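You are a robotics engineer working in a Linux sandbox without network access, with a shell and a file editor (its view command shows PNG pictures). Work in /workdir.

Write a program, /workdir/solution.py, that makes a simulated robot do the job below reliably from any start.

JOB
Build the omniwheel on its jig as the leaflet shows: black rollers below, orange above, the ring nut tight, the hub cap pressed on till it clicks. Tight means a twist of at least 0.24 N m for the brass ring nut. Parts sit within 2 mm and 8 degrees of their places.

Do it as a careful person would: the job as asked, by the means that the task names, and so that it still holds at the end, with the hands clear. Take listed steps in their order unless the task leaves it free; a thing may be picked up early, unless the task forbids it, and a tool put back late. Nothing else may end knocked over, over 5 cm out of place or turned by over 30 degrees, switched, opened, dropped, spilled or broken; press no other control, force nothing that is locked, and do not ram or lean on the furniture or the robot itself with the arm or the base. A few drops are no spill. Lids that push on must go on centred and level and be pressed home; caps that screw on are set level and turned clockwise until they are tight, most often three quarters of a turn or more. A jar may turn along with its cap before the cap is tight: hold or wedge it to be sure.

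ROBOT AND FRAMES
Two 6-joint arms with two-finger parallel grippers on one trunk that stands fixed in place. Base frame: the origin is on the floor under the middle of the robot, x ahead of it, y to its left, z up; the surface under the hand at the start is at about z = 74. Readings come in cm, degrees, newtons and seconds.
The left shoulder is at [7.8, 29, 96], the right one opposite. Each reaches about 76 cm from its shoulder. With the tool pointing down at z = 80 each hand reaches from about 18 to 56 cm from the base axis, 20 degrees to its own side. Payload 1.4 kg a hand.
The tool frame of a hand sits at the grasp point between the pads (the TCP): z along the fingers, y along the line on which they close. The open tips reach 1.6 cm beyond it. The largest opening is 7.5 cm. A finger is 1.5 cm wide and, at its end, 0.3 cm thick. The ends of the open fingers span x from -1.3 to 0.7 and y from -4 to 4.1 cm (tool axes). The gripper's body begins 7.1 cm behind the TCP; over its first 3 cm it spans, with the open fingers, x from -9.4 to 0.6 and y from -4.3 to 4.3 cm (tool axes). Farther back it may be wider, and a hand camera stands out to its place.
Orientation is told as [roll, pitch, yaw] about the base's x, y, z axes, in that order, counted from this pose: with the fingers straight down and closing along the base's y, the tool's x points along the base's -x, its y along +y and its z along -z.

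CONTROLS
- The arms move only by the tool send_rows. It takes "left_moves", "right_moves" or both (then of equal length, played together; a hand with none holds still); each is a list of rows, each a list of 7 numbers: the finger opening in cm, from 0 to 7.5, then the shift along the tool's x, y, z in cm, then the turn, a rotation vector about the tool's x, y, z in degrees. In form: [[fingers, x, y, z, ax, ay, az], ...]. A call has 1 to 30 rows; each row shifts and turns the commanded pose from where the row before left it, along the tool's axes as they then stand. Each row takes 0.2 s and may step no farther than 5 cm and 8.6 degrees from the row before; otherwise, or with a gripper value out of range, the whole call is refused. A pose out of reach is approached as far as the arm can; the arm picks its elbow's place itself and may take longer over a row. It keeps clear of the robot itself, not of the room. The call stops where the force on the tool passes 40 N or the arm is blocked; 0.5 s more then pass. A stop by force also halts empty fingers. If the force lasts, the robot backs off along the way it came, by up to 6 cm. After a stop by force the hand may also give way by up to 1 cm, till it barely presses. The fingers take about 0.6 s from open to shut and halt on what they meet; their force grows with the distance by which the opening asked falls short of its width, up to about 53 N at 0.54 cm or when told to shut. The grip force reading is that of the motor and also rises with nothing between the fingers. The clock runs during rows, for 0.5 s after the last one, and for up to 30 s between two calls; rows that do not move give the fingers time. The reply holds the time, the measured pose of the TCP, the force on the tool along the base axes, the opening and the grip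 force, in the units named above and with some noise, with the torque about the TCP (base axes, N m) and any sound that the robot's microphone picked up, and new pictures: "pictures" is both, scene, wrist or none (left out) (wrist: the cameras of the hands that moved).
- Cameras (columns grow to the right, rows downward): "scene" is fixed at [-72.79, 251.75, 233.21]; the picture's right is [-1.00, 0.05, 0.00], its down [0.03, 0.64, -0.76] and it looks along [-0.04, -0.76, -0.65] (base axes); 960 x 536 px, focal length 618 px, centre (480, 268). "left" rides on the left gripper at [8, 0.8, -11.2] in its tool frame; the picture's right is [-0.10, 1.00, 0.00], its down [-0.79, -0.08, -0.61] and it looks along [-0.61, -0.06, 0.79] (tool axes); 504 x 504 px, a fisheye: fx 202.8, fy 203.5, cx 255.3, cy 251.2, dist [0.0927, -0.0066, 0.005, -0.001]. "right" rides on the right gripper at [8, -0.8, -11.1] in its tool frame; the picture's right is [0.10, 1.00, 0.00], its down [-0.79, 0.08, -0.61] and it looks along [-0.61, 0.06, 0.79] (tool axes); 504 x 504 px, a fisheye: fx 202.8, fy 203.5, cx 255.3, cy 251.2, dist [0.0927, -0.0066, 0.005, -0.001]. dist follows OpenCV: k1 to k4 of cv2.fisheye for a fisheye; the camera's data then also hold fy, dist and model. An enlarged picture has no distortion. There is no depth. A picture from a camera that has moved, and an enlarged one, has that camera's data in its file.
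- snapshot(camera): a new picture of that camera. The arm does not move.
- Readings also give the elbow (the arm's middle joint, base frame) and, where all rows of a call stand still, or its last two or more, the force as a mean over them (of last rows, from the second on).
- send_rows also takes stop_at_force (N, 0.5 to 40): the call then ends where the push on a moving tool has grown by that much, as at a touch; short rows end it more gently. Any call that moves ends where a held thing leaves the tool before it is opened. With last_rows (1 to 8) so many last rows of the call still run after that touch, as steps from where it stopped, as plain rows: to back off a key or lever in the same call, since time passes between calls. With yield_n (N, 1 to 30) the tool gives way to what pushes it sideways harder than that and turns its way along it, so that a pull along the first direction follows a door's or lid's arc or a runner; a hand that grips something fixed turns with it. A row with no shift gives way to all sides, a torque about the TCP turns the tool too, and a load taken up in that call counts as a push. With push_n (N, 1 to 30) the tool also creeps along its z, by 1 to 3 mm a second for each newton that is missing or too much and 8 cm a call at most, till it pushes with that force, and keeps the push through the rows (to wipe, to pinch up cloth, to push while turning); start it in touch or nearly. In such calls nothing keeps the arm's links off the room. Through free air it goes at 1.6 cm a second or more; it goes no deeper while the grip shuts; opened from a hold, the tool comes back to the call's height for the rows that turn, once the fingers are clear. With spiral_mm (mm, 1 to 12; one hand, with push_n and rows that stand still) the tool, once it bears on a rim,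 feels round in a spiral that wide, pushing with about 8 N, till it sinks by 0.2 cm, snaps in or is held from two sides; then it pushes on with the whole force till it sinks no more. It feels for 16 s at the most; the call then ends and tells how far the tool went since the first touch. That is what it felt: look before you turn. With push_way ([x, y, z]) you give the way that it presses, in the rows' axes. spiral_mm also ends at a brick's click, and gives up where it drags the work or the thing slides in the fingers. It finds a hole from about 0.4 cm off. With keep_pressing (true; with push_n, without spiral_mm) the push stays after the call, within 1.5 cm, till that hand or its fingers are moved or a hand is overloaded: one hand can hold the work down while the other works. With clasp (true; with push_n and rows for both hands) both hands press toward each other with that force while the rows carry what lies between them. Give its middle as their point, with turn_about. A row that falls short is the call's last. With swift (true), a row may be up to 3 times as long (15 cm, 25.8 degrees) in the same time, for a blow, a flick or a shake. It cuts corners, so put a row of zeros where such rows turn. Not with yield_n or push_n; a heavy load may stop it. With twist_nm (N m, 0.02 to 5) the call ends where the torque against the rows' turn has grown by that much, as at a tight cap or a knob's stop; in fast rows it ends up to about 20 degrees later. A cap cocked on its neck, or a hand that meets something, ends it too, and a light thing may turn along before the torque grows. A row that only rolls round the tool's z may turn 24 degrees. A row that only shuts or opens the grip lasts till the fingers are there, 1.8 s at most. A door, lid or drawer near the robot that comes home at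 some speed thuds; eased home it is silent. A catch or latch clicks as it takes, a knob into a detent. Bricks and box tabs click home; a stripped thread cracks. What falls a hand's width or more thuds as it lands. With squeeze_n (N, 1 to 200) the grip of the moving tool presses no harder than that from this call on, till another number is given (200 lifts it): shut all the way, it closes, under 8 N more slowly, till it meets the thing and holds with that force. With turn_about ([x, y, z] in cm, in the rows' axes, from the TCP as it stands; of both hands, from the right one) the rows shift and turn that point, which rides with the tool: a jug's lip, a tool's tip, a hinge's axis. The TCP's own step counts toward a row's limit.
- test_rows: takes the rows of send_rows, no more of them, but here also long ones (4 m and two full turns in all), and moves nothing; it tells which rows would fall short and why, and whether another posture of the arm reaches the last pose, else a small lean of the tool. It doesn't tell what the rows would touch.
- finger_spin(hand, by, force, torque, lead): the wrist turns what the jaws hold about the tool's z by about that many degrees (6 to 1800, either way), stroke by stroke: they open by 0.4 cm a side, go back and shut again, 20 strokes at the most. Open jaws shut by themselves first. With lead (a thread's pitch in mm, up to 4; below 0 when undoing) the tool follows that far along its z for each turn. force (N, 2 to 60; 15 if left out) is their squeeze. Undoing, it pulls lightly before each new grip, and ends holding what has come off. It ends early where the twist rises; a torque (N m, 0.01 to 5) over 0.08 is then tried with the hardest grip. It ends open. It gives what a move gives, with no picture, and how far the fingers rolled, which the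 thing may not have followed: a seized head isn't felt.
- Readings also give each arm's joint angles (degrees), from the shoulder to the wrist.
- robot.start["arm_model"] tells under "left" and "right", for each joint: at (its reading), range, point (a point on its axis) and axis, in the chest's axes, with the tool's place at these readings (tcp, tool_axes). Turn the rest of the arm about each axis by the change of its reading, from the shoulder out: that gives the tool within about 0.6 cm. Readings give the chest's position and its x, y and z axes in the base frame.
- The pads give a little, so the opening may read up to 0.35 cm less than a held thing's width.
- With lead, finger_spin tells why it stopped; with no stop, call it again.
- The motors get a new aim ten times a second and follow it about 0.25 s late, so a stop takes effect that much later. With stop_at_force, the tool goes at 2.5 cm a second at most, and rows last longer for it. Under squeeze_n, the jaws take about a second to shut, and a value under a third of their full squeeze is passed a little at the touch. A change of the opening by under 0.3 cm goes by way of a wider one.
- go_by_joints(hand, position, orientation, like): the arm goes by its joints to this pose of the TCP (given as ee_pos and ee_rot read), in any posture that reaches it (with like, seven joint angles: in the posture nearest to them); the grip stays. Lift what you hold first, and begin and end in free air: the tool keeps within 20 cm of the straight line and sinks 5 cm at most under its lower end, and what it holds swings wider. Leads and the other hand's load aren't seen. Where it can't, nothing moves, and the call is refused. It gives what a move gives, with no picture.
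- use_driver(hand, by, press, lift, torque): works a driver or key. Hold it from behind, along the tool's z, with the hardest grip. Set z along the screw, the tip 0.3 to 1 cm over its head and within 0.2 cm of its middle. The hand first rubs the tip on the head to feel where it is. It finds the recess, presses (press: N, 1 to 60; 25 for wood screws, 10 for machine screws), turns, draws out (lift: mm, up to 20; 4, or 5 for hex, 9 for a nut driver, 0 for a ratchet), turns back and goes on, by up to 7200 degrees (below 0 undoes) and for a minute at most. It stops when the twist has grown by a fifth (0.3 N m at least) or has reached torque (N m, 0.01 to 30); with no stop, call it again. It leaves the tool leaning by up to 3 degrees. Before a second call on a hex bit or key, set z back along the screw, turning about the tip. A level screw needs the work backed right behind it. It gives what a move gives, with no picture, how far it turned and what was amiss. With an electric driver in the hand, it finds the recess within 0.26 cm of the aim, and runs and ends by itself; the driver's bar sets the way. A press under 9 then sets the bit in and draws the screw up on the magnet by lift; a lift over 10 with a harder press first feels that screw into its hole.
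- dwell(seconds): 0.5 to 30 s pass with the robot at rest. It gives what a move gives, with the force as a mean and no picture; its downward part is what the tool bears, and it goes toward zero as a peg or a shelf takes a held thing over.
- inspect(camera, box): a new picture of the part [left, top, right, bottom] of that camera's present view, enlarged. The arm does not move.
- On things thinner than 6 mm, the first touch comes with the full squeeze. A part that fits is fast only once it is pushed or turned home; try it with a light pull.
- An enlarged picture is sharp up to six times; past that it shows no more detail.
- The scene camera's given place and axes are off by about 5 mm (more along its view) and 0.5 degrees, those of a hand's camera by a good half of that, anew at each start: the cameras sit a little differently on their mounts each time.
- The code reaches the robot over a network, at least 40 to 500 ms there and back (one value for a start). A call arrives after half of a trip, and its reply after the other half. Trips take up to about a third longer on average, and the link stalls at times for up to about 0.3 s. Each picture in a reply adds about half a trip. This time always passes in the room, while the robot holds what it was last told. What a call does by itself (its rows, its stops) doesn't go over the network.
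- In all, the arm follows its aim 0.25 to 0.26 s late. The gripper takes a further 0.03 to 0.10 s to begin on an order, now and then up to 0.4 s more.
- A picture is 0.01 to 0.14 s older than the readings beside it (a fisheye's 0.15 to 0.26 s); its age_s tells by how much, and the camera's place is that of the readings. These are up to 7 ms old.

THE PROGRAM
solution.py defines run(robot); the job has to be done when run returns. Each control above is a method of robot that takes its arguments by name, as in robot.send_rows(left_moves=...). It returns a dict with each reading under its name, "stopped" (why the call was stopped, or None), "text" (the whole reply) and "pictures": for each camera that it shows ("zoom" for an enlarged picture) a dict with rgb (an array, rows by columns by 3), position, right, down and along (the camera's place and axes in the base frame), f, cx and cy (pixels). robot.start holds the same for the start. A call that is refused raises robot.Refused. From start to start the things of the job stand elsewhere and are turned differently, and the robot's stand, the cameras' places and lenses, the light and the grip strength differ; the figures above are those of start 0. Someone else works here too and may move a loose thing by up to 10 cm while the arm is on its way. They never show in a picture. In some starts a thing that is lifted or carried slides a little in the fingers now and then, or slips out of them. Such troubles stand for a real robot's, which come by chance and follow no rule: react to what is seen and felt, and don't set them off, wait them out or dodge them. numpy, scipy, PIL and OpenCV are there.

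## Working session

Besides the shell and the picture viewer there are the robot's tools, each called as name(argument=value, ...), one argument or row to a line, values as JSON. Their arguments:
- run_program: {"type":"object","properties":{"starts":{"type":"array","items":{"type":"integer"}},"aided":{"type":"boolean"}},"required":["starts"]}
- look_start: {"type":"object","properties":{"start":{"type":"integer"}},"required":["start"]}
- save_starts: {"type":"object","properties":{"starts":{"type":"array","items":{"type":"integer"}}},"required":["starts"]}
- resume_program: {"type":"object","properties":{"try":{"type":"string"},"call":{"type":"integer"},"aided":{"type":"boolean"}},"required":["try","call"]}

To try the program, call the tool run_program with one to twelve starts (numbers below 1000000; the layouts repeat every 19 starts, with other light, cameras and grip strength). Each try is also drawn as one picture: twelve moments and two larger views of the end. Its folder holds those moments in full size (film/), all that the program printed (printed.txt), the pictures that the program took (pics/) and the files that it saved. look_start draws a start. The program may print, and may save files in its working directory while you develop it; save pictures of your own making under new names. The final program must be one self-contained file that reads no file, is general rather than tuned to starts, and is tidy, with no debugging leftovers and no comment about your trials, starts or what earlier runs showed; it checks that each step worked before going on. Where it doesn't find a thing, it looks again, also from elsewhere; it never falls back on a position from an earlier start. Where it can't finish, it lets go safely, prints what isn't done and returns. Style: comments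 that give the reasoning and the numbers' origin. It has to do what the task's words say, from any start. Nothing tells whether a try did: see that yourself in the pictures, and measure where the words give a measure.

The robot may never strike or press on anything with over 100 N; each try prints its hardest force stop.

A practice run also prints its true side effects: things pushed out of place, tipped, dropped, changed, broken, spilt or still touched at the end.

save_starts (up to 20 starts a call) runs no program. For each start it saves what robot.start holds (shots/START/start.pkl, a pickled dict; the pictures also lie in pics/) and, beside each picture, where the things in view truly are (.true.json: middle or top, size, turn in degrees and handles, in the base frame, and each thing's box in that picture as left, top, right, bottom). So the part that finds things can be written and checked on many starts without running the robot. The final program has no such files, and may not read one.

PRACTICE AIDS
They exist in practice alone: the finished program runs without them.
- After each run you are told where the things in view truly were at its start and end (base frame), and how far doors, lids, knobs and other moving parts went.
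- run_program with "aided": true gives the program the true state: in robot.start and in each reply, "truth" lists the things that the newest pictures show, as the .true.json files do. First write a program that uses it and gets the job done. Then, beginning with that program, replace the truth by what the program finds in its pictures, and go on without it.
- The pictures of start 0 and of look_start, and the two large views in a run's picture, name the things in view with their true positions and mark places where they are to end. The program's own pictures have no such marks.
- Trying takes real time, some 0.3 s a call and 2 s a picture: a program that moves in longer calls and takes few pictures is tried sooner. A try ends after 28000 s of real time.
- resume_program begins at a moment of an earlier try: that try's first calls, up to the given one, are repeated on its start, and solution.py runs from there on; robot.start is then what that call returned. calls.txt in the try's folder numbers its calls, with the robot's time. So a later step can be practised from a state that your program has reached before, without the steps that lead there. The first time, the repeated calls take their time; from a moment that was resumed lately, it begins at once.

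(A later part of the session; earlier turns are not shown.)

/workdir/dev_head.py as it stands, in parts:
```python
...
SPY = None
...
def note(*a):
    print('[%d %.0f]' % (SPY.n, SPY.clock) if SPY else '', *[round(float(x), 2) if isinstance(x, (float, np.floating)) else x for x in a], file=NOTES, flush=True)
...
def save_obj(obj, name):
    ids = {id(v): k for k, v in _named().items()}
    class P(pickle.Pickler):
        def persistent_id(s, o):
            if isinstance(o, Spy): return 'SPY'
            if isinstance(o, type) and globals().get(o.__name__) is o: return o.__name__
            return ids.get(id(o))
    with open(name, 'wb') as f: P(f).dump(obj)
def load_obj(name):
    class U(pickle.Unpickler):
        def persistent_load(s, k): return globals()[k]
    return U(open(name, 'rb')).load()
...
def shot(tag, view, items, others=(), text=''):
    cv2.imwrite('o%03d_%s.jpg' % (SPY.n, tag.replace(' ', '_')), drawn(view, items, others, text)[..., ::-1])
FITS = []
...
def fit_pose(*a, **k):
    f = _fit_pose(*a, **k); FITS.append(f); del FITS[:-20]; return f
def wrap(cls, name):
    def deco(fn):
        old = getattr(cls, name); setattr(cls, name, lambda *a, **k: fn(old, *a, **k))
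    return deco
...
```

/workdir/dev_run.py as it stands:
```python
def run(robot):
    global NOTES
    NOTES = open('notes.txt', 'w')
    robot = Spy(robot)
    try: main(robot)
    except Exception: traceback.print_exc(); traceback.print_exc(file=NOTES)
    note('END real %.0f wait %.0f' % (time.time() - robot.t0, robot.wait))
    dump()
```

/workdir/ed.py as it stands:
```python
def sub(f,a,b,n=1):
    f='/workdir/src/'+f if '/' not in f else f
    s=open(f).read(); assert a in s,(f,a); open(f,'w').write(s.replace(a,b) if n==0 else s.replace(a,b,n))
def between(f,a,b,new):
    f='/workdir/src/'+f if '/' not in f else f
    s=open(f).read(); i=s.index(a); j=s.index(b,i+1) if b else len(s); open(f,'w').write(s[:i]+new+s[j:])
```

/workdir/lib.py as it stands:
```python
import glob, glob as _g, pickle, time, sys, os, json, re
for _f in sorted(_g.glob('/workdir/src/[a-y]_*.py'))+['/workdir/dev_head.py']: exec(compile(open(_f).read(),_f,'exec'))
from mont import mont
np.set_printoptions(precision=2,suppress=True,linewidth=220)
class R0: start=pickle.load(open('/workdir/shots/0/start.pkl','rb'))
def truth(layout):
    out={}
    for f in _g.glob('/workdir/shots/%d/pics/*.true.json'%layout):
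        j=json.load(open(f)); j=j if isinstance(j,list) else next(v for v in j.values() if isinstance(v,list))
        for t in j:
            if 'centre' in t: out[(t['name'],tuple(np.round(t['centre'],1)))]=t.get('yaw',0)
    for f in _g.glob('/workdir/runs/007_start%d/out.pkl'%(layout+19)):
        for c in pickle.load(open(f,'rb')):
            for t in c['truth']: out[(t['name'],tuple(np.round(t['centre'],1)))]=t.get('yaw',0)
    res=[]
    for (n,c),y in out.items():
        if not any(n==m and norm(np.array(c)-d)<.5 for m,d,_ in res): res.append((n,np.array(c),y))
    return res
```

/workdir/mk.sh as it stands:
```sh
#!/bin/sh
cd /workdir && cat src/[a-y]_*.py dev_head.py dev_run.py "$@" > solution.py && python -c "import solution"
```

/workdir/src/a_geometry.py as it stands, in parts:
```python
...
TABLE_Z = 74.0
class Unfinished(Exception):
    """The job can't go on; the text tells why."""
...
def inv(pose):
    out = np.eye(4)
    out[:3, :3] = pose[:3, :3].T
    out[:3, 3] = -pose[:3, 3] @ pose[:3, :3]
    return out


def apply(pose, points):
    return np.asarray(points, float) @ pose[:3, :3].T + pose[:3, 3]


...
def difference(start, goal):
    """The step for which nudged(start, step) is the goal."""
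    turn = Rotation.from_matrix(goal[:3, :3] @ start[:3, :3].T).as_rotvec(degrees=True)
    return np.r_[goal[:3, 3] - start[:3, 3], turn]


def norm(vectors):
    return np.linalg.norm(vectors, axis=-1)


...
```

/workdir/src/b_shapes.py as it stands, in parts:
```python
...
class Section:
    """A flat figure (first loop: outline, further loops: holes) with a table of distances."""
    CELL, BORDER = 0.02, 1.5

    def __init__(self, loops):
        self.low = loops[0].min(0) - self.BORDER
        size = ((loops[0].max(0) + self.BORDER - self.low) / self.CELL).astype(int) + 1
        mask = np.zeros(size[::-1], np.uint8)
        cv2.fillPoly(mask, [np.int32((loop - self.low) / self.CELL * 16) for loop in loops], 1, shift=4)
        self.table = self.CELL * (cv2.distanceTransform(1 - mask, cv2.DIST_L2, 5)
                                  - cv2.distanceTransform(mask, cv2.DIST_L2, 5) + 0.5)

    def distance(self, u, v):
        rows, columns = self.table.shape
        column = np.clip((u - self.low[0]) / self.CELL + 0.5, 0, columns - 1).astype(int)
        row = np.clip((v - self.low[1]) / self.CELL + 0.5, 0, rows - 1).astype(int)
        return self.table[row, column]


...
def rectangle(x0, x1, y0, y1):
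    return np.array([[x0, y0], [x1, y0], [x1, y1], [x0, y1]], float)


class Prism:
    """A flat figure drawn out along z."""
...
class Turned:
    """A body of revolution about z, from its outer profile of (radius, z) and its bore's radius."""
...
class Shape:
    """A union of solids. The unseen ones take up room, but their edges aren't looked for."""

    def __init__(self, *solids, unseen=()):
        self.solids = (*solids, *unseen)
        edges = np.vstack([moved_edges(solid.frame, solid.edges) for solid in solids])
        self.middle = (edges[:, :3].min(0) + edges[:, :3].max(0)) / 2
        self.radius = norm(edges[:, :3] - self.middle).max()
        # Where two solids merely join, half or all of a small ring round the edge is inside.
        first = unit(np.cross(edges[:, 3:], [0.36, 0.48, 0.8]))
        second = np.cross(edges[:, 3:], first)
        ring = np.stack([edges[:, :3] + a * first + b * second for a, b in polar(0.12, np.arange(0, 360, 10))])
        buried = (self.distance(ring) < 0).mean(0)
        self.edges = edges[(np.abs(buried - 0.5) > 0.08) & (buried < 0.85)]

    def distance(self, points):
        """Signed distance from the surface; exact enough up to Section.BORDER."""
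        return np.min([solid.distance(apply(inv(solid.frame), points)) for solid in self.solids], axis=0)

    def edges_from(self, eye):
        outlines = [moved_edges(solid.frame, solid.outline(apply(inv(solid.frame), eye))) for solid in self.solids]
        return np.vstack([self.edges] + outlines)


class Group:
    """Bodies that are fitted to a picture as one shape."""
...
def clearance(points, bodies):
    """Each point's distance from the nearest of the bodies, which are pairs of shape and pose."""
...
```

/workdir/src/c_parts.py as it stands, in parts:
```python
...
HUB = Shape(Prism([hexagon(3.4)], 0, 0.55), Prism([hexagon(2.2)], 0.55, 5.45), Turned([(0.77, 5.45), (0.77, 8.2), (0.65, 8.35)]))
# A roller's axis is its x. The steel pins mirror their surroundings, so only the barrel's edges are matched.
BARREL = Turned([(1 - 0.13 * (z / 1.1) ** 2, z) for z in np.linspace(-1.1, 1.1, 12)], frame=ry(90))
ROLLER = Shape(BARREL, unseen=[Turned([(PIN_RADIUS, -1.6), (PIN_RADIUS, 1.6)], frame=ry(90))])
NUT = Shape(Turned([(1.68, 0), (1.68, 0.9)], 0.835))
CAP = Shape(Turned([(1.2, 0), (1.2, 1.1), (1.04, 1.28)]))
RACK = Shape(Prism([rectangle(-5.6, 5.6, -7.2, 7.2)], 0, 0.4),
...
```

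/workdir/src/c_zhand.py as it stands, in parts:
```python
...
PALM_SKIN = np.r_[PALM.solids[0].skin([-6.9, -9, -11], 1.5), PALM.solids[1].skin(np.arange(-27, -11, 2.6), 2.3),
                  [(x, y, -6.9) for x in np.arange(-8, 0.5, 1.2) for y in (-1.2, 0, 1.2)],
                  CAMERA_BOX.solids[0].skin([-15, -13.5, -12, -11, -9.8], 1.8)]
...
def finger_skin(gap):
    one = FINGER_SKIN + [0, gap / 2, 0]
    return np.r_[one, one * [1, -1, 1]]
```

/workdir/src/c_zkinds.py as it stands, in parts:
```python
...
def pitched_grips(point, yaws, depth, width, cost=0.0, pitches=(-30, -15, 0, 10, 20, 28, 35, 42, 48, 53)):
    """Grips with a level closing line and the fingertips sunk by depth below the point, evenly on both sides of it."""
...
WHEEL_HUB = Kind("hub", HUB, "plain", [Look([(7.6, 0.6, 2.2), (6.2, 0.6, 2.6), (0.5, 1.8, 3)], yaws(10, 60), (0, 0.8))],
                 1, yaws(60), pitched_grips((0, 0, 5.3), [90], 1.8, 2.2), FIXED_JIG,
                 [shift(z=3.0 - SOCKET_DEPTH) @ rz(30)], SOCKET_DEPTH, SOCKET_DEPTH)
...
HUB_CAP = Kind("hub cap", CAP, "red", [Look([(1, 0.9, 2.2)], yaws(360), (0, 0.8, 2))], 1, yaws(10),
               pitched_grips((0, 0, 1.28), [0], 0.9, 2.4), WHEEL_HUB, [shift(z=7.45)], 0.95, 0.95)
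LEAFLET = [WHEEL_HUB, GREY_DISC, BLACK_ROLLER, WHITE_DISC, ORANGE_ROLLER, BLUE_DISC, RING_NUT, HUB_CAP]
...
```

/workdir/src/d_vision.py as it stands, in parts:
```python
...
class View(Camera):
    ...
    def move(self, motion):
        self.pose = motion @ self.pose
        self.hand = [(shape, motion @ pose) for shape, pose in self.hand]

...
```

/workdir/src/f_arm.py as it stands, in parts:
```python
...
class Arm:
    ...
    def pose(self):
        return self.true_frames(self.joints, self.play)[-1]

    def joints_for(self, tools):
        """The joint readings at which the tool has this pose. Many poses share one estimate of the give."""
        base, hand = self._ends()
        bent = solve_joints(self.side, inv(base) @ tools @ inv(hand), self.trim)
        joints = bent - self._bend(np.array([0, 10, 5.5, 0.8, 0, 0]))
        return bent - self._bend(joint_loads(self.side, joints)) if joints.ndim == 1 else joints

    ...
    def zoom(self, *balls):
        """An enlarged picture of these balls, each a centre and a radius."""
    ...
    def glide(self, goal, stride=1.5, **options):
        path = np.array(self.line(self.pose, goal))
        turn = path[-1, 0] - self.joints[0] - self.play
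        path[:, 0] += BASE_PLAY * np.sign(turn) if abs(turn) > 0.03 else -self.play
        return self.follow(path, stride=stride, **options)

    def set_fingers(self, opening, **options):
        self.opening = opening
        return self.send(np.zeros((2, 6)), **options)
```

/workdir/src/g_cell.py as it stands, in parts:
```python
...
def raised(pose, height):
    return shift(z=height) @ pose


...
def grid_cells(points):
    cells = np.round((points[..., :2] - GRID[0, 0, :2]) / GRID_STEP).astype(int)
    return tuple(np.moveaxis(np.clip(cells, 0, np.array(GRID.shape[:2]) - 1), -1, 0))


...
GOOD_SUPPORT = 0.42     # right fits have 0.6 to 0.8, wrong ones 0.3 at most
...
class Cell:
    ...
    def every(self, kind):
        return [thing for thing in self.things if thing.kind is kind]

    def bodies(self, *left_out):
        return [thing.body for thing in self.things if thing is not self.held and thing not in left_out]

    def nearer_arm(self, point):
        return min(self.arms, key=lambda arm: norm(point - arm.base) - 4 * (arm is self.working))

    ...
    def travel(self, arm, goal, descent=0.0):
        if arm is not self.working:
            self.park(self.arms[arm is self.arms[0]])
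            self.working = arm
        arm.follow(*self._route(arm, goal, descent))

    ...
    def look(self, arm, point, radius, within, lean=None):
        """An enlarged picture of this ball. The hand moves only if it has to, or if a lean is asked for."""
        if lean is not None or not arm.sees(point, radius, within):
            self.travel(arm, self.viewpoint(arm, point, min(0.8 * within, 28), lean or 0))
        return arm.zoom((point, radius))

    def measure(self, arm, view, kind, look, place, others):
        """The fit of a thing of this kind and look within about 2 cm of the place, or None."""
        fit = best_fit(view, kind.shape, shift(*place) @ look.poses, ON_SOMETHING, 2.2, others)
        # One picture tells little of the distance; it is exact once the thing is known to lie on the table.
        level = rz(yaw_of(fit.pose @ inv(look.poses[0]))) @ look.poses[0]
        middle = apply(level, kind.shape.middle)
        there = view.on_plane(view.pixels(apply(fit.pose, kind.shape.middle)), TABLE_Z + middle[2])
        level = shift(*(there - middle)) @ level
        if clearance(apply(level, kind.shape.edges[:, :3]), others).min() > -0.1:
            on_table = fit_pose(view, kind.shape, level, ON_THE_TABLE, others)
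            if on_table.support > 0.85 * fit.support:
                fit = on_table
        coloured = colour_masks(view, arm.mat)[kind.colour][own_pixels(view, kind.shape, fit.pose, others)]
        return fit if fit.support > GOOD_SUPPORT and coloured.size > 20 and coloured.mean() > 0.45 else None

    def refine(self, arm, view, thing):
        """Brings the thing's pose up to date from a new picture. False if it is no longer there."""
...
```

View /workdir/my/a.png

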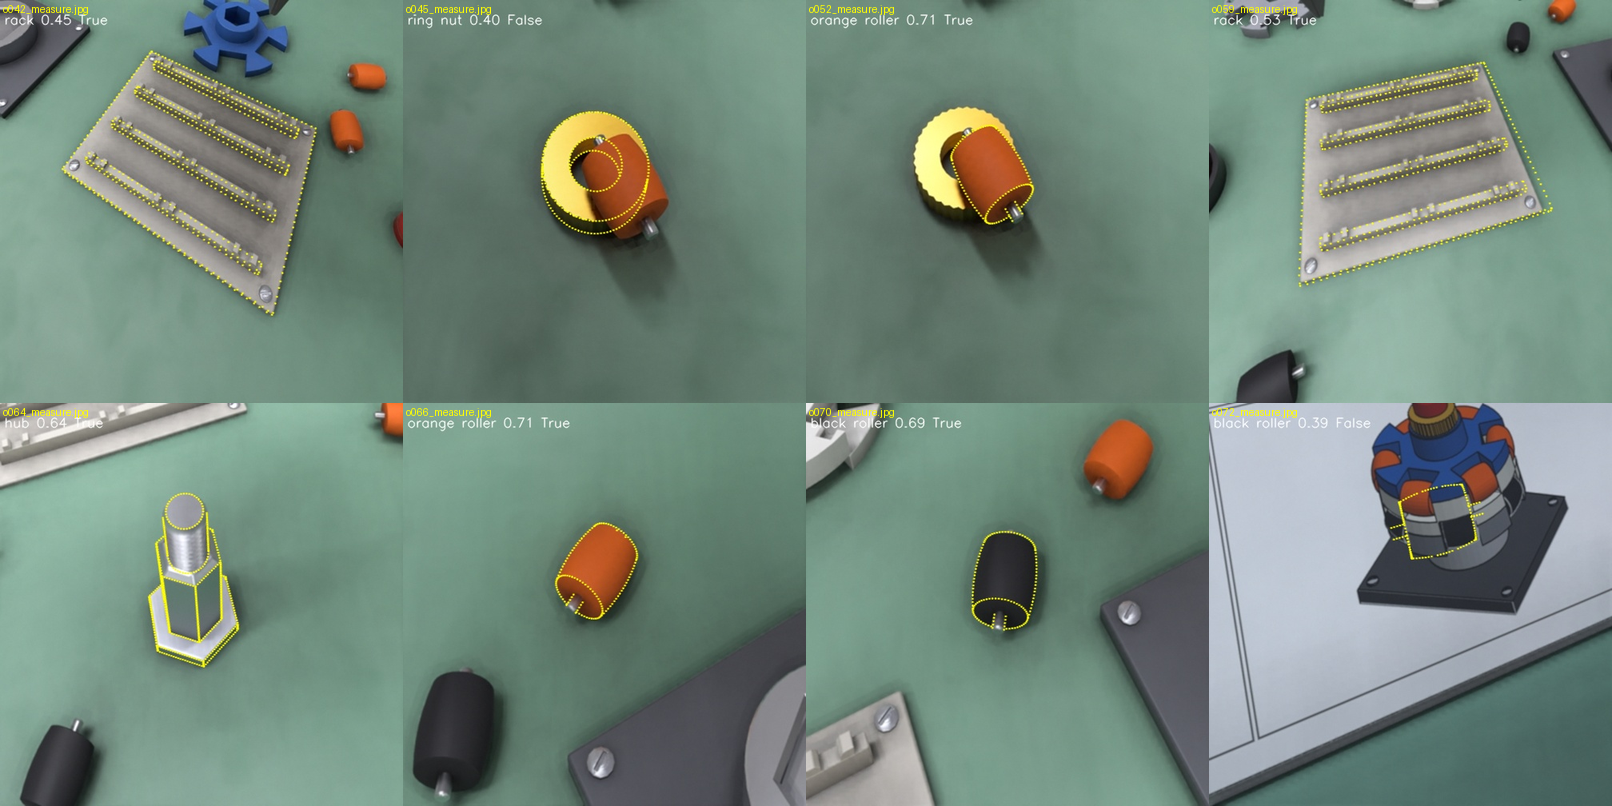

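```bash
cd /workdir && python - <<'EOF'
from ed import *
sub('c_parts.py','(1 - 0.13 * (z / 1.1) ** 2, z) for z in np.linspace(-1.1, 1.1, 12)','(1.005 - 0.125 * z ** 2, z) for z in np.linspace(-1.075, 1.075, 12)')
sub('c_parts.py',"so only the barrel's edges are matched","so their ends aren't looked for")
sub('b_shapes.py',"The unseen ones take up room, but their edges aren't looked for.","Of the unseen ones only the outline of a round flank is looked for.")
sub('c_parts.py','Turned([(1.2, 0), (1.2, 1.1), (1.04, 1.28)])','Turned([(1.2, 0), (1.2, 1.04), (1.06, 1.2)])')
between('c_parts.py','RACK = ',None,'''RIBS = (-4.3, -1.5, 1.5, 4.3)
RACK = Shape(Prism([rectangle(-5.55, 5.55, -7.15, 7.15)], 0, 0.4),
             Prism([rectangle(x - 0.17, x + 0.17, -6, 6) for x in RIBS], 0.4, 1.0),
             unseen=[Prism([rectangle(x - 0.17, x + 0.17, y - 0.7, y + 0.7) for x in RIBS for y in (-5, 0, 5)], 1.0, 1.4)])
''')
sub('b_shapes.py','''(first loop: outline, further loops: holes)''','''(loops round its pieces and its holes)''')
sub('b_shapes.py','loops[0].min(0)','np.vstack(loops).min(0)'); sub('b_shapes.py','loops[0].max(0)','np.vstack(loops).max(0)')
sub('c_zkinds.py','pitched_grips((0, 0, 1.28), [0], 0.9, 2.4)','pitched_grips((0, 0, 1.2), [0], 0.85, 2.4)')
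sub('g_cell.py','on_table.support > 0.85 * fit.support','on_table.support > 0.8 * fit.support')
open('src/h_plan.py','w').write('''

# ---------------------------------------------------------------- choosing the arm, the grip and the place

HOVER = 2.6             # height from which the hand takes its last look before it grips
LET_GO = 0.6            # the fingers open by this much to let go in a narrow place
WIDEST = 7.5


class Plan:
    """pick, place: the tool's poses. seat: where the part ends. drop: how far over that the fingers must let go."""

    def __init__(self, cost, arm, grip, pick, opening, place, seat, drop):
        self.cost, self.arm, self.grip, self.pick, self.opening = cost, arm, grip, pick, opening
        self.place, self.seat, self.drop = place, seat, drop


def posture_costs(arm, tools, approach):
    """Infinite out of reach. Postures near a joint's end, or with the wrist far round, are less exact."""
    joints = arm.joints_for(tools)
    room = np.minimum(arm.room(joints), arm.room(arm.joints_for(raised(tools, approach)))).min(-1)
    costs = (np.maximum(14 - room, 0) / 7) ** 2 + ((joints[..., 4] - 90) / 30) ** 2 + (joints[..., 5] / 75) ** 2
    return np.where(room > 0.5, costs, np.inf)


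def crowding(gap, least, ample):
    return np.inf if gap < least else 4 * (max(ample - gap, 0) / (ample - least)) ** 2


def room_round(points, bodies):
    return min(clearance(points, bodies).min(), points[..., 2].min() - TABLE_Z + 0.2)


def palm_cost(cell, tool, bodies):
    points = apply(tool, np.r_[PALM_SKIN, finger_skin(4)[::3]])
    overlap = (cell.clutter[grid_cells(points)] + TABLE_Z - points[:, 2]).max()
    return crowding(room_round(points[:len(PALM_SKIN)], bodies), 0.4, 1.4) + 5 * max(overlap, 0)


def pick_cost(cell, thing, grip, tool):
    """What it costs to bring the open fingers down round the thing, and their opening for that."""
    others = cell.bodies(thing)
    cost = palm_cost(cell, tool, cell.bodies()) + crowding(room_round(apply(tool, finger_skin(grip.width)), others), 0.04, 0.2)
    choices = [(np.inf, None)]
    for margin, penalty in ((1.5, 0), (1.0, 0.7), (0.6, 2)) if cost < np.inf else ():
        opening = min(grip.width + margin, WIDEST)
        points = apply(tool, finger_skin(opening)) + np.outer([0, 0.7, 1.5], [0, 0, 1])[:, None]
        own = crowding(clearance(points, [thing.body]).min(), 0.03, 0.3)
        choices.append((cost + penalty + own + crowding(room_round(points, others), 0.04, 0.5), opening))
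    return min(choices, key=lambda choice: choice[0])


def place_cost(cell, thing, grip, tool, highest_drop):
    """What it costs to let go at this tool pose, and how far above it the fingers are stopped by the work."""
    others = cell.bodies(thing)
    points = apply(tool, np.r_[finger_skin(grip.width), finger_skin(grip.width + LET_GO)])
    points = points[(clearance(points, others) < 0.4) | (points[:, 2] < points[:, 2].min() + 0.01)]
    for drop in np.arange(0, highest_drop + 0.01, 0.06):
        if room_round(points + [0, 0, drop], others) > 0.02:
            return 8 * drop + palm_cost(cell, raised(tool, drop), others), drop
    return np.inf, None


def cheapest(rough_costs, full_cost, limit):
    """Goes through the candidates by their rough cost, and works out the rest only while they may still win."""
    best = (limit, None, None)
    for index in np.argsort(rough_costs):
        if rough_costs[index] >= best[0]:
            break
        cost, detail = full_cost(index)
        if rough_costs[index] + cost < best[0]:
            best = (rough_costs[index] + cost, index, detail)
    return best


def make_plan(cell, thing, seats, approach, limit, highest_drop=0.0, seat_costs=0.0):
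    """The cheapest way, under the limit, to bring the thing to one of the seats in one grip; or None."""
    kind, best = thing.kind, None
    for arm in sorted(cell.arms, key=lambda arm: norm(thing.middle - arm.base)):
        for grip in kind.grips:
            fixed = grip.cost + 0.5 * (arm is not cell.working)
            picks = thing.pose @ kind.turns @ grip.tool
            picking, pick, opening = cheapest(fixed + posture_costs(arm, picks, HOVER),
                                              lambda index: pick_cost(cell, thing, grip, picks[index]), limit)
            if pick is None:
                continue
            places = np.asarray(seats)[:, None] @ kind.turns @ grip.tool
            rough = (picking + posture_costs(arm, places, approach) + np.reshape(seat_costs, (-1, 1))).ravel()
            places = places.reshape(-1, 4, 4)
            total, place, drop = cheapest(rough, lambda index: place_cost(cell, thing, grip, places[index], highest_drop), limit)
            if place is not None:
                best = Plan(total, arm, grip, picks[pick], opening, places[place], seats[place // len(kind.turns)], drop)
                limit = total
    return best
''')
EOF
cat > t4.py <<'EOF'
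from lib import *
def desc(p,seats):
    if not p: return 'NONE'
    a=p.arm; g=p.grip
    return '%s c%.1f w%.1f gp%.0f open%.1f seat%d drop%.2f roll%.0f/%.0f pick%s place%s'%(a.name[0],p.cost,g.width,np.degrees(np.arcsin(-g.tool[2,0])),p.opening,[i for i,s in enumerate(seats) if s is p.seat][0],p.drop,np.degrees(np.arcsin(p.pick[2,1])),np.degrees(np.arcsin(p.place[2,1])),a.joints_for(p.pick)[2:].round().astype(int),a.joints_for(p.place)[2:].round().astype(int))
for d in sys.argv[1:]:
    c=load_obj(sorted(glob.glob(d+'/state*.pkl'))[0]); print(d,[a.errors[9].round(1) for a in c.arms])
    for kind in LEAFLET:
        h=c.every(kind.holder)[0]; seats=[h.pose@s for s in kind.seats]; free=list(seats)
        for t in c.every(kind):
            if kind.count>1 and t.pose[2,3]<75.1: t.pose[2,3]=75
            t0=time.time(); p=make_plan(c,t,free,kind.entry+1.2,25,1.0 if kind.count>1 else 0)
            print(kind.name[:6],t.pose[:3,3].round(),desc(p,seats),'%.1fs'%(time.time()-t0))
            s=p.seat if p else free[0]; t.pose=s; free=[f for f in free if f is not s]
EOF
python t4.py runs/017_start0 runs/017_start4
```

```text
runs/017_start0 [np.float64(-0.7), np.float64(5.0)]
hub [60.  9. 74.] l c0.4 w2.2 gp28 open3.7 seat0 drop0.00 roll-0/0 pick[46 40 98 19] place[ 96  22 102  27] 0.1s
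grey d [73. 33. 74.] NONE 0.0s
black  [46. -1. 75.] l c2.2 w2.0 gp42 open3.5 seat3 drop0.00 roll-12/42 pick[108 -15  97  28] place[137 -48 103 -42] 7.3s
black  [58. 16. 75.] l c2.1 w2.0 gp35 open3.5 seat1 drop0.00 roll6/-42 pick[ 76  19  68 -43] place[126 -29  61  35] 4.3s
black  [36.  6. 75.] l c1.4 w2.0 gp-0 open3.5 seat2 drop0.00 roll0/-42 pick[90 43 89 27] place[136 -28  80  81] 3.4s
black  [52. 12. 76.] NONE 0.5s
black  [56. 42. 75.] l c4.3 w2.0 gp35 open3.5 seat4 drop0.00 roll6/42 pick[ 83  17  67 -46] place[ 54  57 142  33] 4.0s
black  [58. 37. 75.] l c7.0 w3.2 gp-0 open4.7 seat5 drop0.84 roll-0/0 pick[ 47  50  80 -31] place[52 54 89 -2] 3.9s
white  [59. 25. 74.] l c0.0 w5.7 gp20 open7.2 seat0 drop0.00 roll-0/0 pick[53 43 86 -9] place[87 32 88 -2] 0.0s
orange [ 58. -17.  75.] r c3.4 w2.0 gp28 open3.5 seat2 drop0.24 roll6/-36 pick[ 88  12 101  35] place[102 -12  99 -46] 5.9s
orange [ 60. -27.  75.] r c4.0 w2.0 gp10 open3.5 seat3 drop0.24 roll-6/36 pick[ 60  43  86 -51] place[102  -4  86  75] 5.4s
orange [ 53. -29.  75.] r c5.1 w2.0 gp20 open3.5 seat4 drop0.24 roll0/36 pick[ 90  34  71 -73] place[54 33 56 16] 11.2s
orange [ 34. -15.  75.] l c4.0 w2.0 gp10 open3.5 seat1 drop0.24 roll6/-36 pick[ 53  54  81 -77] place[120  -2  70  52] 11.8s
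orange [70. -1. 75.] NONE 0.1s
orange [38. 11. 75.] l c6.9 w3.2 gp-0 open4.7 seat5 drop0.84 roll-0/0 pick[114  14  90   3] place[52 57 94 25] 7.8s
blue d [60. -1. 74.] l c0.6 w3.8 gp42 open5.3 seat0 drop0.00 roll0/0 pick[ 53  20 107  23] place[114  -2 102  16] 0.2s
ring n [ 51. -19.  74.] l c0.2 w3.4 gp48 open4.9 seat0 drop0.00 roll0/0 pick[49  9 95  7] place[122 -12  86  -2] 0.3s
hub ca [32. -5. 74.] l c0.0 w2.4 gp10 open3.9 seat0 drop0.00 roll0/0 pick[85 36 90  3] place[63 59 89 -2] 0.2s
runs/017_start4 [np.float64(1.9), np.float64(3.4)]
hub [ 64. -20.  74.] r c1.3 w2.2 gp35 open3.7 seat0 drop0.00 roll0/0 pick[ 64  23 106  29] place[ 92  12  75 -20] 0.1s
grey d [71. 31. 74.] l c1.0 w5.7 gp42 open7.2 seat0 drop0.00 roll0/0 pick[57 12 99  9] place[101  -3  71 -22] 0.1s
black  [40. -2. 75.] l c1.7 w2.0 gp-0 open3.5 seat2 drop0.00 roll-0/42 pick[ 65  53  89 -50] place[124 -23 100 -78] 5.4s
black  [46. 19. 75.] NONE 0.4s
black  [57.  3. 75.] r c3.7 w2.0 gp35 open3.5 seat4 drop0.00 roll6/42 pick[ 46  31  68 -22] place[124 -36  73  47] 3.1s
black  [38. 23. 75.] l c1.5 w2.0 gp35 open3.5 seat1 drop0.00 roll-6/-42 pick[149 -19 110  41] place[123 -34  73  44] 2.7s
black  [40. 14. 75.] l c1.5 w2.0 gp42 open3.5 seat3 drop0.00 roll6/42 pick[144 -30  71 -32] place[120 -36 113 -37] 2.1s
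black  [37.  7. 75.] r c6.1 w2.0 gp42 open3.5 seat5 drop0.06 roll-6/42 pick[105  -2  57 -49] place[ 57  37  34 -16] 8.3s
white  [64. 14. 74.] l c0.0 w5.7 gp28 open7.2 seat0 drop0.00 roll-0/0 pick[53 31 85 -8] place[84 22 92  6] 0.1s
orange [ 58. -28.  75.] r c3.0 w2.0 gp28 open3.5 seat2 drop0.24 roll0/-36 pick[88 13 84 -9] place[123 -21  92 -53] 12.7s
orange [45. -4. 75.] NONE 1.6s
orange [ 54. -33.  75.] r c3.3 w2.0 gp20 open3.5 seat3 drop0.24 roll0/36 pick[92 20 95 17] place[122 -15  90  69] 7.5s
orange [34. -5. 75.] l c3.2 w2.0 gp10 open3.5 seat1 drop0.24 roll-0/-36 pick[86 37 96 49] place[115  -6  78  62] 12.7s
orange [ 41. -10.  75.] r c5.1 w2.0 gp20 open3.5 seat4 drop0.24 roll-0/36 pick[106  25 107  68] place[70 35 52  4] 9.2s
orange [ 32. -23.  75.] r c8.2 w3.2 gp-0 open4.7 seat5 drop0.90 roll0/0 pick[120  31  91 -13] place[ 57  42 103  36] 4.4s
blue d [65. -6. 74.] r c0.5 w3.8 gp42 open5.3 seat0 drop0.00 roll0/0 pick[61  9 91  4] place[104  -2  95   9] 0.1s
ring n [ 41. -38.  74.] r c0.8 w3.4 gp20 open4.9 seat0 drop0.00 roll0/0 pick[127   3  89  -1] place[67 42 88 -1] 0.2s
hub ca [ 58. -18.  74.] r c0.7 w2.4 gp20 open3.9 seat0 drop0.00 roll0/0 pick[69 30 88 -2] place[65 44 88 -1] 0.1s
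```

```bash
cd /workdir && python - <<'EOF'
from ed import *
between('h_plan.py','def place_cost','def make_plan','''def place_cost(cell, thing, grip, tool, highest_drop, budget):
    """What it costs to let go at this tool pose, and how far above it the fingers are stopped by the work."""
    others = cell.bodies(thing)
    points = apply(tool, np.r_[finger_skin(grip.width), finger_skin(grip.width + LET_GO)])
    drop = max(TABLE_Z + 0.1 - points[:, 2].min(), 0)
    while drop <= min(highest_drop, budget / DROP_COST):
        gaps = clearance(points + [0, 0, drop], others)
        if gaps.min() > 0.02:
            return DROP_COST * drop + palm_cost(cell, raised(tool, drop), others), drop
        points, drop = points[gaps < 0.2], drop + 0.04 - gaps.min()
    return np.inf, None


def cheapest(rough_costs, further_cost, limit):
    """Goes through the candidates by their rough cost, and works out the rest only while they may still win."""
    best = (limit, None, None)
    for index in np.argsort(rough_costs):
        budget = best[0] - rough_costs[index]
        if budget <= 0:
            break
        cost, detail = further_cost(index, budget)
        if cost < budget:
            best = (rough_costs[index] + cost, index, detail)
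    return best


''')
sub('h_plan.py','lambda index: pick_cost','lambda index, _: pick_cost')
sub('h_plan.py','''cheapest(rough, lambda index: place_cost(cell, thing, grip, places[index], highest_drop), limit)''','''cheapest(
                rough, lambda index, budget: place_cost(cell, thing, grip, places[index], highest_drop, budget), limit)''')
sub('h_plan.py','WIDEST = 7.5\n','WIDEST = 7.5\nDROP_COST = 8           # for each cm that a part is left to fall\n')
open('src/i_job.py','w').write('''

# ---------------------------------------------------------------- the job

SQUEEZE = 25
IN_HAND = np.array([0.3, 0.04, 0.3, 3, 6, 2])       # how far a held part may be off its planned pose, in tool axes


def in_axes_of(pose, spread):
    axes = np.kron(np.eye(2), pose[:3, :3])
    return axes * spread ** 2 @ axes.T


class Assembler(Cell):

    def settle(self, arm, goal, tolerance=0.05):
        """Friction leaves the tool short of small moves, so what is missing is asked for again."""
        for _ in range(4):
            miss = difference(arm.pose, goal)
            if norm(miss[:2]) < tolerance and abs(miss[2]) < 0.15 and norm(miss[3:]) < 0.7:
                break
            arm.glide(raised(goal, -np.clip(miss[2], 0, 0.15)))

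    def pick_up(self, thing, plan):
        arm, planned = plan.arm, thing.pose
        arm.opening = plan.opening
        self.travel(arm, raised(plan.pick, HOVER), descent=1.5)
        if not self.refine(arm, arm.zoom((thing.middle, thing.kind.shape.radius + 1.5)), thing):
            return False
        moved = difference(planned, thing.pose)
        if norm(moved[:3]) > 0.6 or norm(moved[3:]) > 10:
            return False
        tool = thing.pose @ inv(planned) @ plan.pick
        self.settle(arm, raised(tool, 1.6), 0.12)
        arm.glide(raised(tool, 0.5))
        self.settle(arm, tool, 0.12)
        arm.set_fingers(0, squeeze_n=SQUEEZE)
        if not -0.4 < arm.gap - plan.grip.width < 0.2:
            arm.set_fingers(plan.opening)
            return False
        self.held, self.in_hand = thing, inv(tool) @ thing.pose
        return True

    def let_go(self, arm, opening):
        arm.set_fingers(opening)
        self.held.pose, self.held = arm.pose @ self.in_hand, None

    def sight_held(self, arm, view):
        shape, tool = self.held.kind.shape, arm.pose
        fit = max((fit_pose(view, shape, tool @ self.in_hand, in_axes_of(tool, IN_HAND), self.bodies(), reach) for reach in (0.2, 0.5)),
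                  key=lambda fit: fit.support)
        if fit.support > GOOD_SUPPORT:
            self.in_hand = inv(tool) @ fit.pose
        self.held.pose = tool @ self.in_hand
        return fit.support > GOOD_SUPPORT

    def sight_holder(self, view, holder):
        """Where the picture shows the holder. A disc is fitted alone, since it has play on the hub."""
        parts = [holder] if holder.kind.holder is WHEEL_HUB else [self.things[0], *self.wheel()]
        group = Group([(part.kind.shape, inv(holder.pose) @ part.pose) for part in parts])
        others = [thing.body for thing in self.things if thing not in parts]
        fit = max((fit_pose(view, group, holder.pose, [0.3, 0.3, 0.2, 1, 1, 3], others, reach) for reach in (0.2, 0.45)),
                  key=lambda fit: fit.support)
        return fit.pose if fit.support > 0.35 else None

    def wheel(self):
        return [thing for thing in self.things if thing.seat is not None]

    def line_up(self, arm, holder, seat):
        """The tool's pose that has the held part in its seat, from a picture of both; None if it can't be told."""
        held = self.held
        held.pose = arm.pose @ self.in_hand
        view = arm.zoom((held.middle, min(held.kind.shape.radius, 5) + 0.6), (holder.middle, 5.3))
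        seen = self.sight_holder(view, holder) if self.sight_held(arm, view) else None
        if seen is None:
            return None
        goals = seen @ seat @ held.kind.turns @ inv(self.in_hand)
        return goals[np.argmax((goals[:, :3, :3] * arm.pose[:3, :3]).sum((1, 2)))]

    def lower(self, arm, goal, heights):
        """Down by stages. The arm is soft, so a part that is caught only makes it fall behind its orders."""
        behind = 0.0
        for height in heights:
            arm.glide(raised(goal, height), stride=0.5)
            behind += arm.pose[2, 3] - goal[2, 3] - height
            if behind > 0.45:
                return False
        return True

    def install(self, thing, plan):
        arm, kind = plan.arm, thing.kind
        holder = self.every(kind.holder)[0]
        seat = inv(holder.pose) @ plan.seat
        self.travel(arm, raised(plan.place, kind.entry + 1.2), descent=1.5)
        goal = self.line_up(arm, holder, seat)
        if goal is None:
            raise Unfinished("line-up")
        self.settle(arm, raised(goal, kind.entry + 0.4), 0.1)
        self.settle(arm, raised(goal, kind.mouth + 0.3))
        count = int((kind.mouth - plan.drop) / 0.7) + 2
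        self.lower(arm, goal, np.linspace(kind.mouth + 0.3, plan.drop - 0.05, count + 1)[1:])
        self.let_go(arm, plan.grip.width + LET_GO)
        thing.pose = plan.seat
        self.inspect(arm, thing, holder, seat)

    def inspect(self, arm, thing, holder, seat):
        view = self.look(arm, self.things[0].pose[:3, 3] + [0, 0, 5], 8, 28, lean=0)
        seen = self.sight_holder(view, holder)
        if seen is None:
            raise Unfinished("inspect")
        view.move(holder.pose @ inv(seen))
        thing.covariance = np.diag(np.array([0.3, 0.3, 0.3, 5, 5, 5]) ** 2)
        if self.refine(arm, view, thing):
            off = difference(holder.pose @ seat, thing.pose)
            if norm(off[:3]) < 0.2 and norm(off[3:]) < 6:
                thing.seat = seat

    def fit_all(self, kind):
        holder = self.every(kind.holder)[0]
        for _ in range(kind.count + 2):
            taken = [thing.seat for thing in self.wheel() if thing.kind is kind]
            seats = [holder.pose @ seat for seat in kind.seats if not any(np.allclose(seat, other) for other in taken)]
            if not seats:
                return
            loose = [thing for thing in self.every(kind) if thing.seat is None]
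            thing = min(loose, key=lambda thing: (thing.setbacks, norm(thing.middle - self.working.base)))
            thing.setbacks += 1
            arm = self.nearer_arm(thing.middle)
            if not self.refine(arm, self.look(arm, thing.middle, kind.shape.radius + 2, 24), thing):
                raise Unfinished("lost")
            plan = make_plan(self, thing, seats, kind.entry + 1.2, 25, 1.0 * (kind.count > 1))
            if plan and self.pick_up(thing, plan):
                self.install(thing, plan)
''')
EOF
cat >> dev_head.py <<'EOF'
def lean_of(T): return 'p%.0f/r%.0f' % (np.degrees(np.arcsin(-T[2, 0])), np.degrees(np.arcsin(T[2, 1])))
_make_plan = make_plan
def make_plan(c, thing, seats, *a, **k):
    t = time.time(); p = _make_plan(c, thing, seats, *a, **k)
    if SPY: note('PLAN', thing.kind.name, thing.pose[:3, 3], *(['NONE'] if not p else [p.arm.name, 'cost', p.cost, 'w', p.grip.width, 'open', p.opening, 'drop', p.drop, lean_of(p.pick), lean_of(p.place), 'seat', p.seat[:3, 3] - c.things[0].pose[:3, 3]]), '%.1fs' % (time.time() - t))
    return p
@wrap(Arm, 'glide')
def _(old, arm, goal, *a, **k):
    d = difference(arm.pose, goal); r = old(arm, goal, *a, **k); e = difference(goal, arm.pose)
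    note('    glide', d[:3], 'err', e[:3], 'rot', norm(e[3:]), 'F', arm.force); return r
@wrap(Arm, 'set_fingers')
def _(old, arm, opening, **k):
    r = old(arm, opening, **k); note('   fingers', opening, '->', arm.gap, r[arm.name + '_gripper_force']); return r
@wrap(Assembler, 'sight_held')
def _(old, c, arm, view):
    was = c.in_hand; del FITS[:]; r = old(c, arm, view); note('  held', r, 'sup', max(f.support for f in FITS), 'off', difference(was, c.in_hand), 'gap', arm.gap); return r
@wrap(Assembler, 'sight_holder')
def _(old, c, view, holder):
    del FITS[:]; r = old(c, view, holder); f = max(FITS, key=lambda f: f.support); M = f.pose @ inv(holder.pose)
    note('  holder', r is not None, 'sup', f.support, 'off', difference(holder.pose, f.pose))
    if SPY:
        shot('holder', view, [(t.kind.shape, M @ t.pose) for t in [c.things[0]] + c.wheel()] + ([c.held.body] if c.held else []))
        save_obj((c, view, holder), 'h%03d.pkl' % SPY.n)
    return r
@wrap(Assembler, 'install')
def _(old, c, thing, *a):
    if SPY: save_obj((c, thing, a), 'inst%03d.pkl' % SPY.n)
    r = old(c, thing, *a); note('INSTALLED' if thing.seat is not None else 'NOT SEATED', thing.kind.name); save_obj(c, 'state%03d.pkl' % SPY.n); return r
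def resumed(robot, path):
    o = load_obj('/workdir/runs/' + path); c = o[0] if isinstance(o, tuple) else o
    c.__class__ = Assembler; robot.n = int(''.join(filter(str.isdigit, path.split('/')[-1])))
    return o
EOF
cat > x7.py <<'EOF'
def main(robot):
    c = resumed(robot, '017_start4/state074.pkl')
    for kind in LEAFLET[:3]: c.fit_all(kind)
EOF
./mk.sh x7.py; tail -3 runs/017_start4/calls.txt | cut -c1-200; head -3 runs/017_start4/calls.txt | cut -c1-200
```

```text
72 98.5 s inspect
73 99.0 s inspect
74 99.5 s inspect
1 2.2 s send_rows
2 4.1 s send_rows
3 4.2 s inspect
```

resume_program(
  try="017_start4",
  call=74,
)

```text
start 4: the program ran to its end; ended at 468 s after 264 calls; force stops 0; side effects: none; picture: runs/018_start4/film.png
truly, at the start (base frame, cm): wheel hub middle [63.7, -18.9, 78.2], turned -167.0 degrees; grey lower disc middle [69.9, 31.8, 74.6], turned -137.0 degrees; white middle disc middle [62.9, 14.6, 75.1], turned -83.0 degrees; blue top disc middle [64.3, -4.7, 75.3], turned -98.0 degrees; black barrel roller middle [37.0, 24.1, 75.0], turned 28.0 degrees; black barrel roller middle [56.1, 4.2, 75.0], turned -118.0 degrees; black barrel roller middle [36.8, 7.9, 75.0], turned -77.0 degrees; black barrel roller middle [45.1, 20.0, 75.4], turned -83.0 degrees; black barrel roller middle [39.1, 14.3, 75.0], turned -56.0 degrees; black barrel roller middle [39.3, -1.9, 75.0], turned 83.0 degrees; orange barrel roller middle [33.0, -4.4, 75.0], turned -1.0 degrees; orange barrel roller middle [57.6, -26.7, 75.0], turned 15.0 degrees; orange barrel roller middle [32.0, -22.8, 75.0], turned 126.0 degrees; orange barrel roller middle [44.7, -3.3, 75.8], turned 61.0 degrees; orange barrel roller middle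 [53.2, -32.0, 75.0], turned -17.0 degrees; orange barrel roller middle [39.9, -8.8, 75.0], turned -31.0 degrees
truly, at the end (base frame, cm): wheel hub middle [45.2, 1.6, 80.6], turned -99.0 degrees; grey lower disc middle [46.8, 0.7, 78.9], turned 150.0 degrees; white middle disc middle [62.9, 14.6, 75.1], turned -83.0 degrees; blue top disc middle [64.3, -4.7, 75.3], turned -98.0 degrees; black barrel roller middle [44.0, 2.3, 76.5], turned -120.0 degrees; black barrel roller middle [49.0, -0.6, 81.9], turned -120.0 degrees; black barrel roller middle [43.5, -1.4, 77.8], turned -68.0 degrees; black barrel roller middle [44.2, 2.3, 78.4], turned -120.0 degrees; black barrel roller middle [46.9, 4.6, 77.8], turned 8.0 degrees; black barrel roller middle [46.0, -2.9, 80.5], turned 9.0 degrees; orange barrel roller middle [33.0, -4.4, 75.0], turned -1.0 degrees; orange barrel roller middle [57.6, -26.7, 75.0], turned 15.0 degrees; orange barrel roller middle [32.0, -22.8, 75.0], turned 126.0 degrees; orange barrel roller middle [44.7, -3.3, 75.8], turned 61.0 degrees; orange barrel roller middle [53.2, -32.0, 75.0], turned -17.0 degrees; orange barrel roller middle [39.9, -8.8, 75.0], turned -31.0 degrees
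Traceback (most recent call last):
  File "solution.py", line 1636, in run
    try: main(robot)
         ~~~~^^^^^^^
  File "solution.py", line 1642, in main
    for kind in LEAFLET[:3]: c.fit_all(kind)
                             ~~~~~~~~~^^^^^^
  File "solution.py", line 1508, in fit_all
    self.install(thing, plan)
    ~~~~~~~~~~~~^^^^^^^^^^^^^
  File "solution.py", line 1570, in <lambda>
    old = getattr(cls, name); setattr(cls, name, lambda *a, **k: fn(old, *a, **k))
                                                                 ~~^^^^^^^^^^^^^^
  File "solution.py", line 1627, in _
    r = old(c, thing, *a); note('INSTALLED' if thing.seat is not None else 'NOT SEATED', thing.kind.name); save_obj(c, 'state%03d.pkl' % SPY.n); return r
  File "solution.py", line 1479, in install
    self.inspect(arm, thing, holder, seat)
    ~~~~~~~~~~~~^^^^^^^^^^^^^^^^^^^^^^^^^^
  File "solution.py", line 1485, in inspect
    raise Unfinished("inspect")
<run_path>.Unfinished: inspect
```

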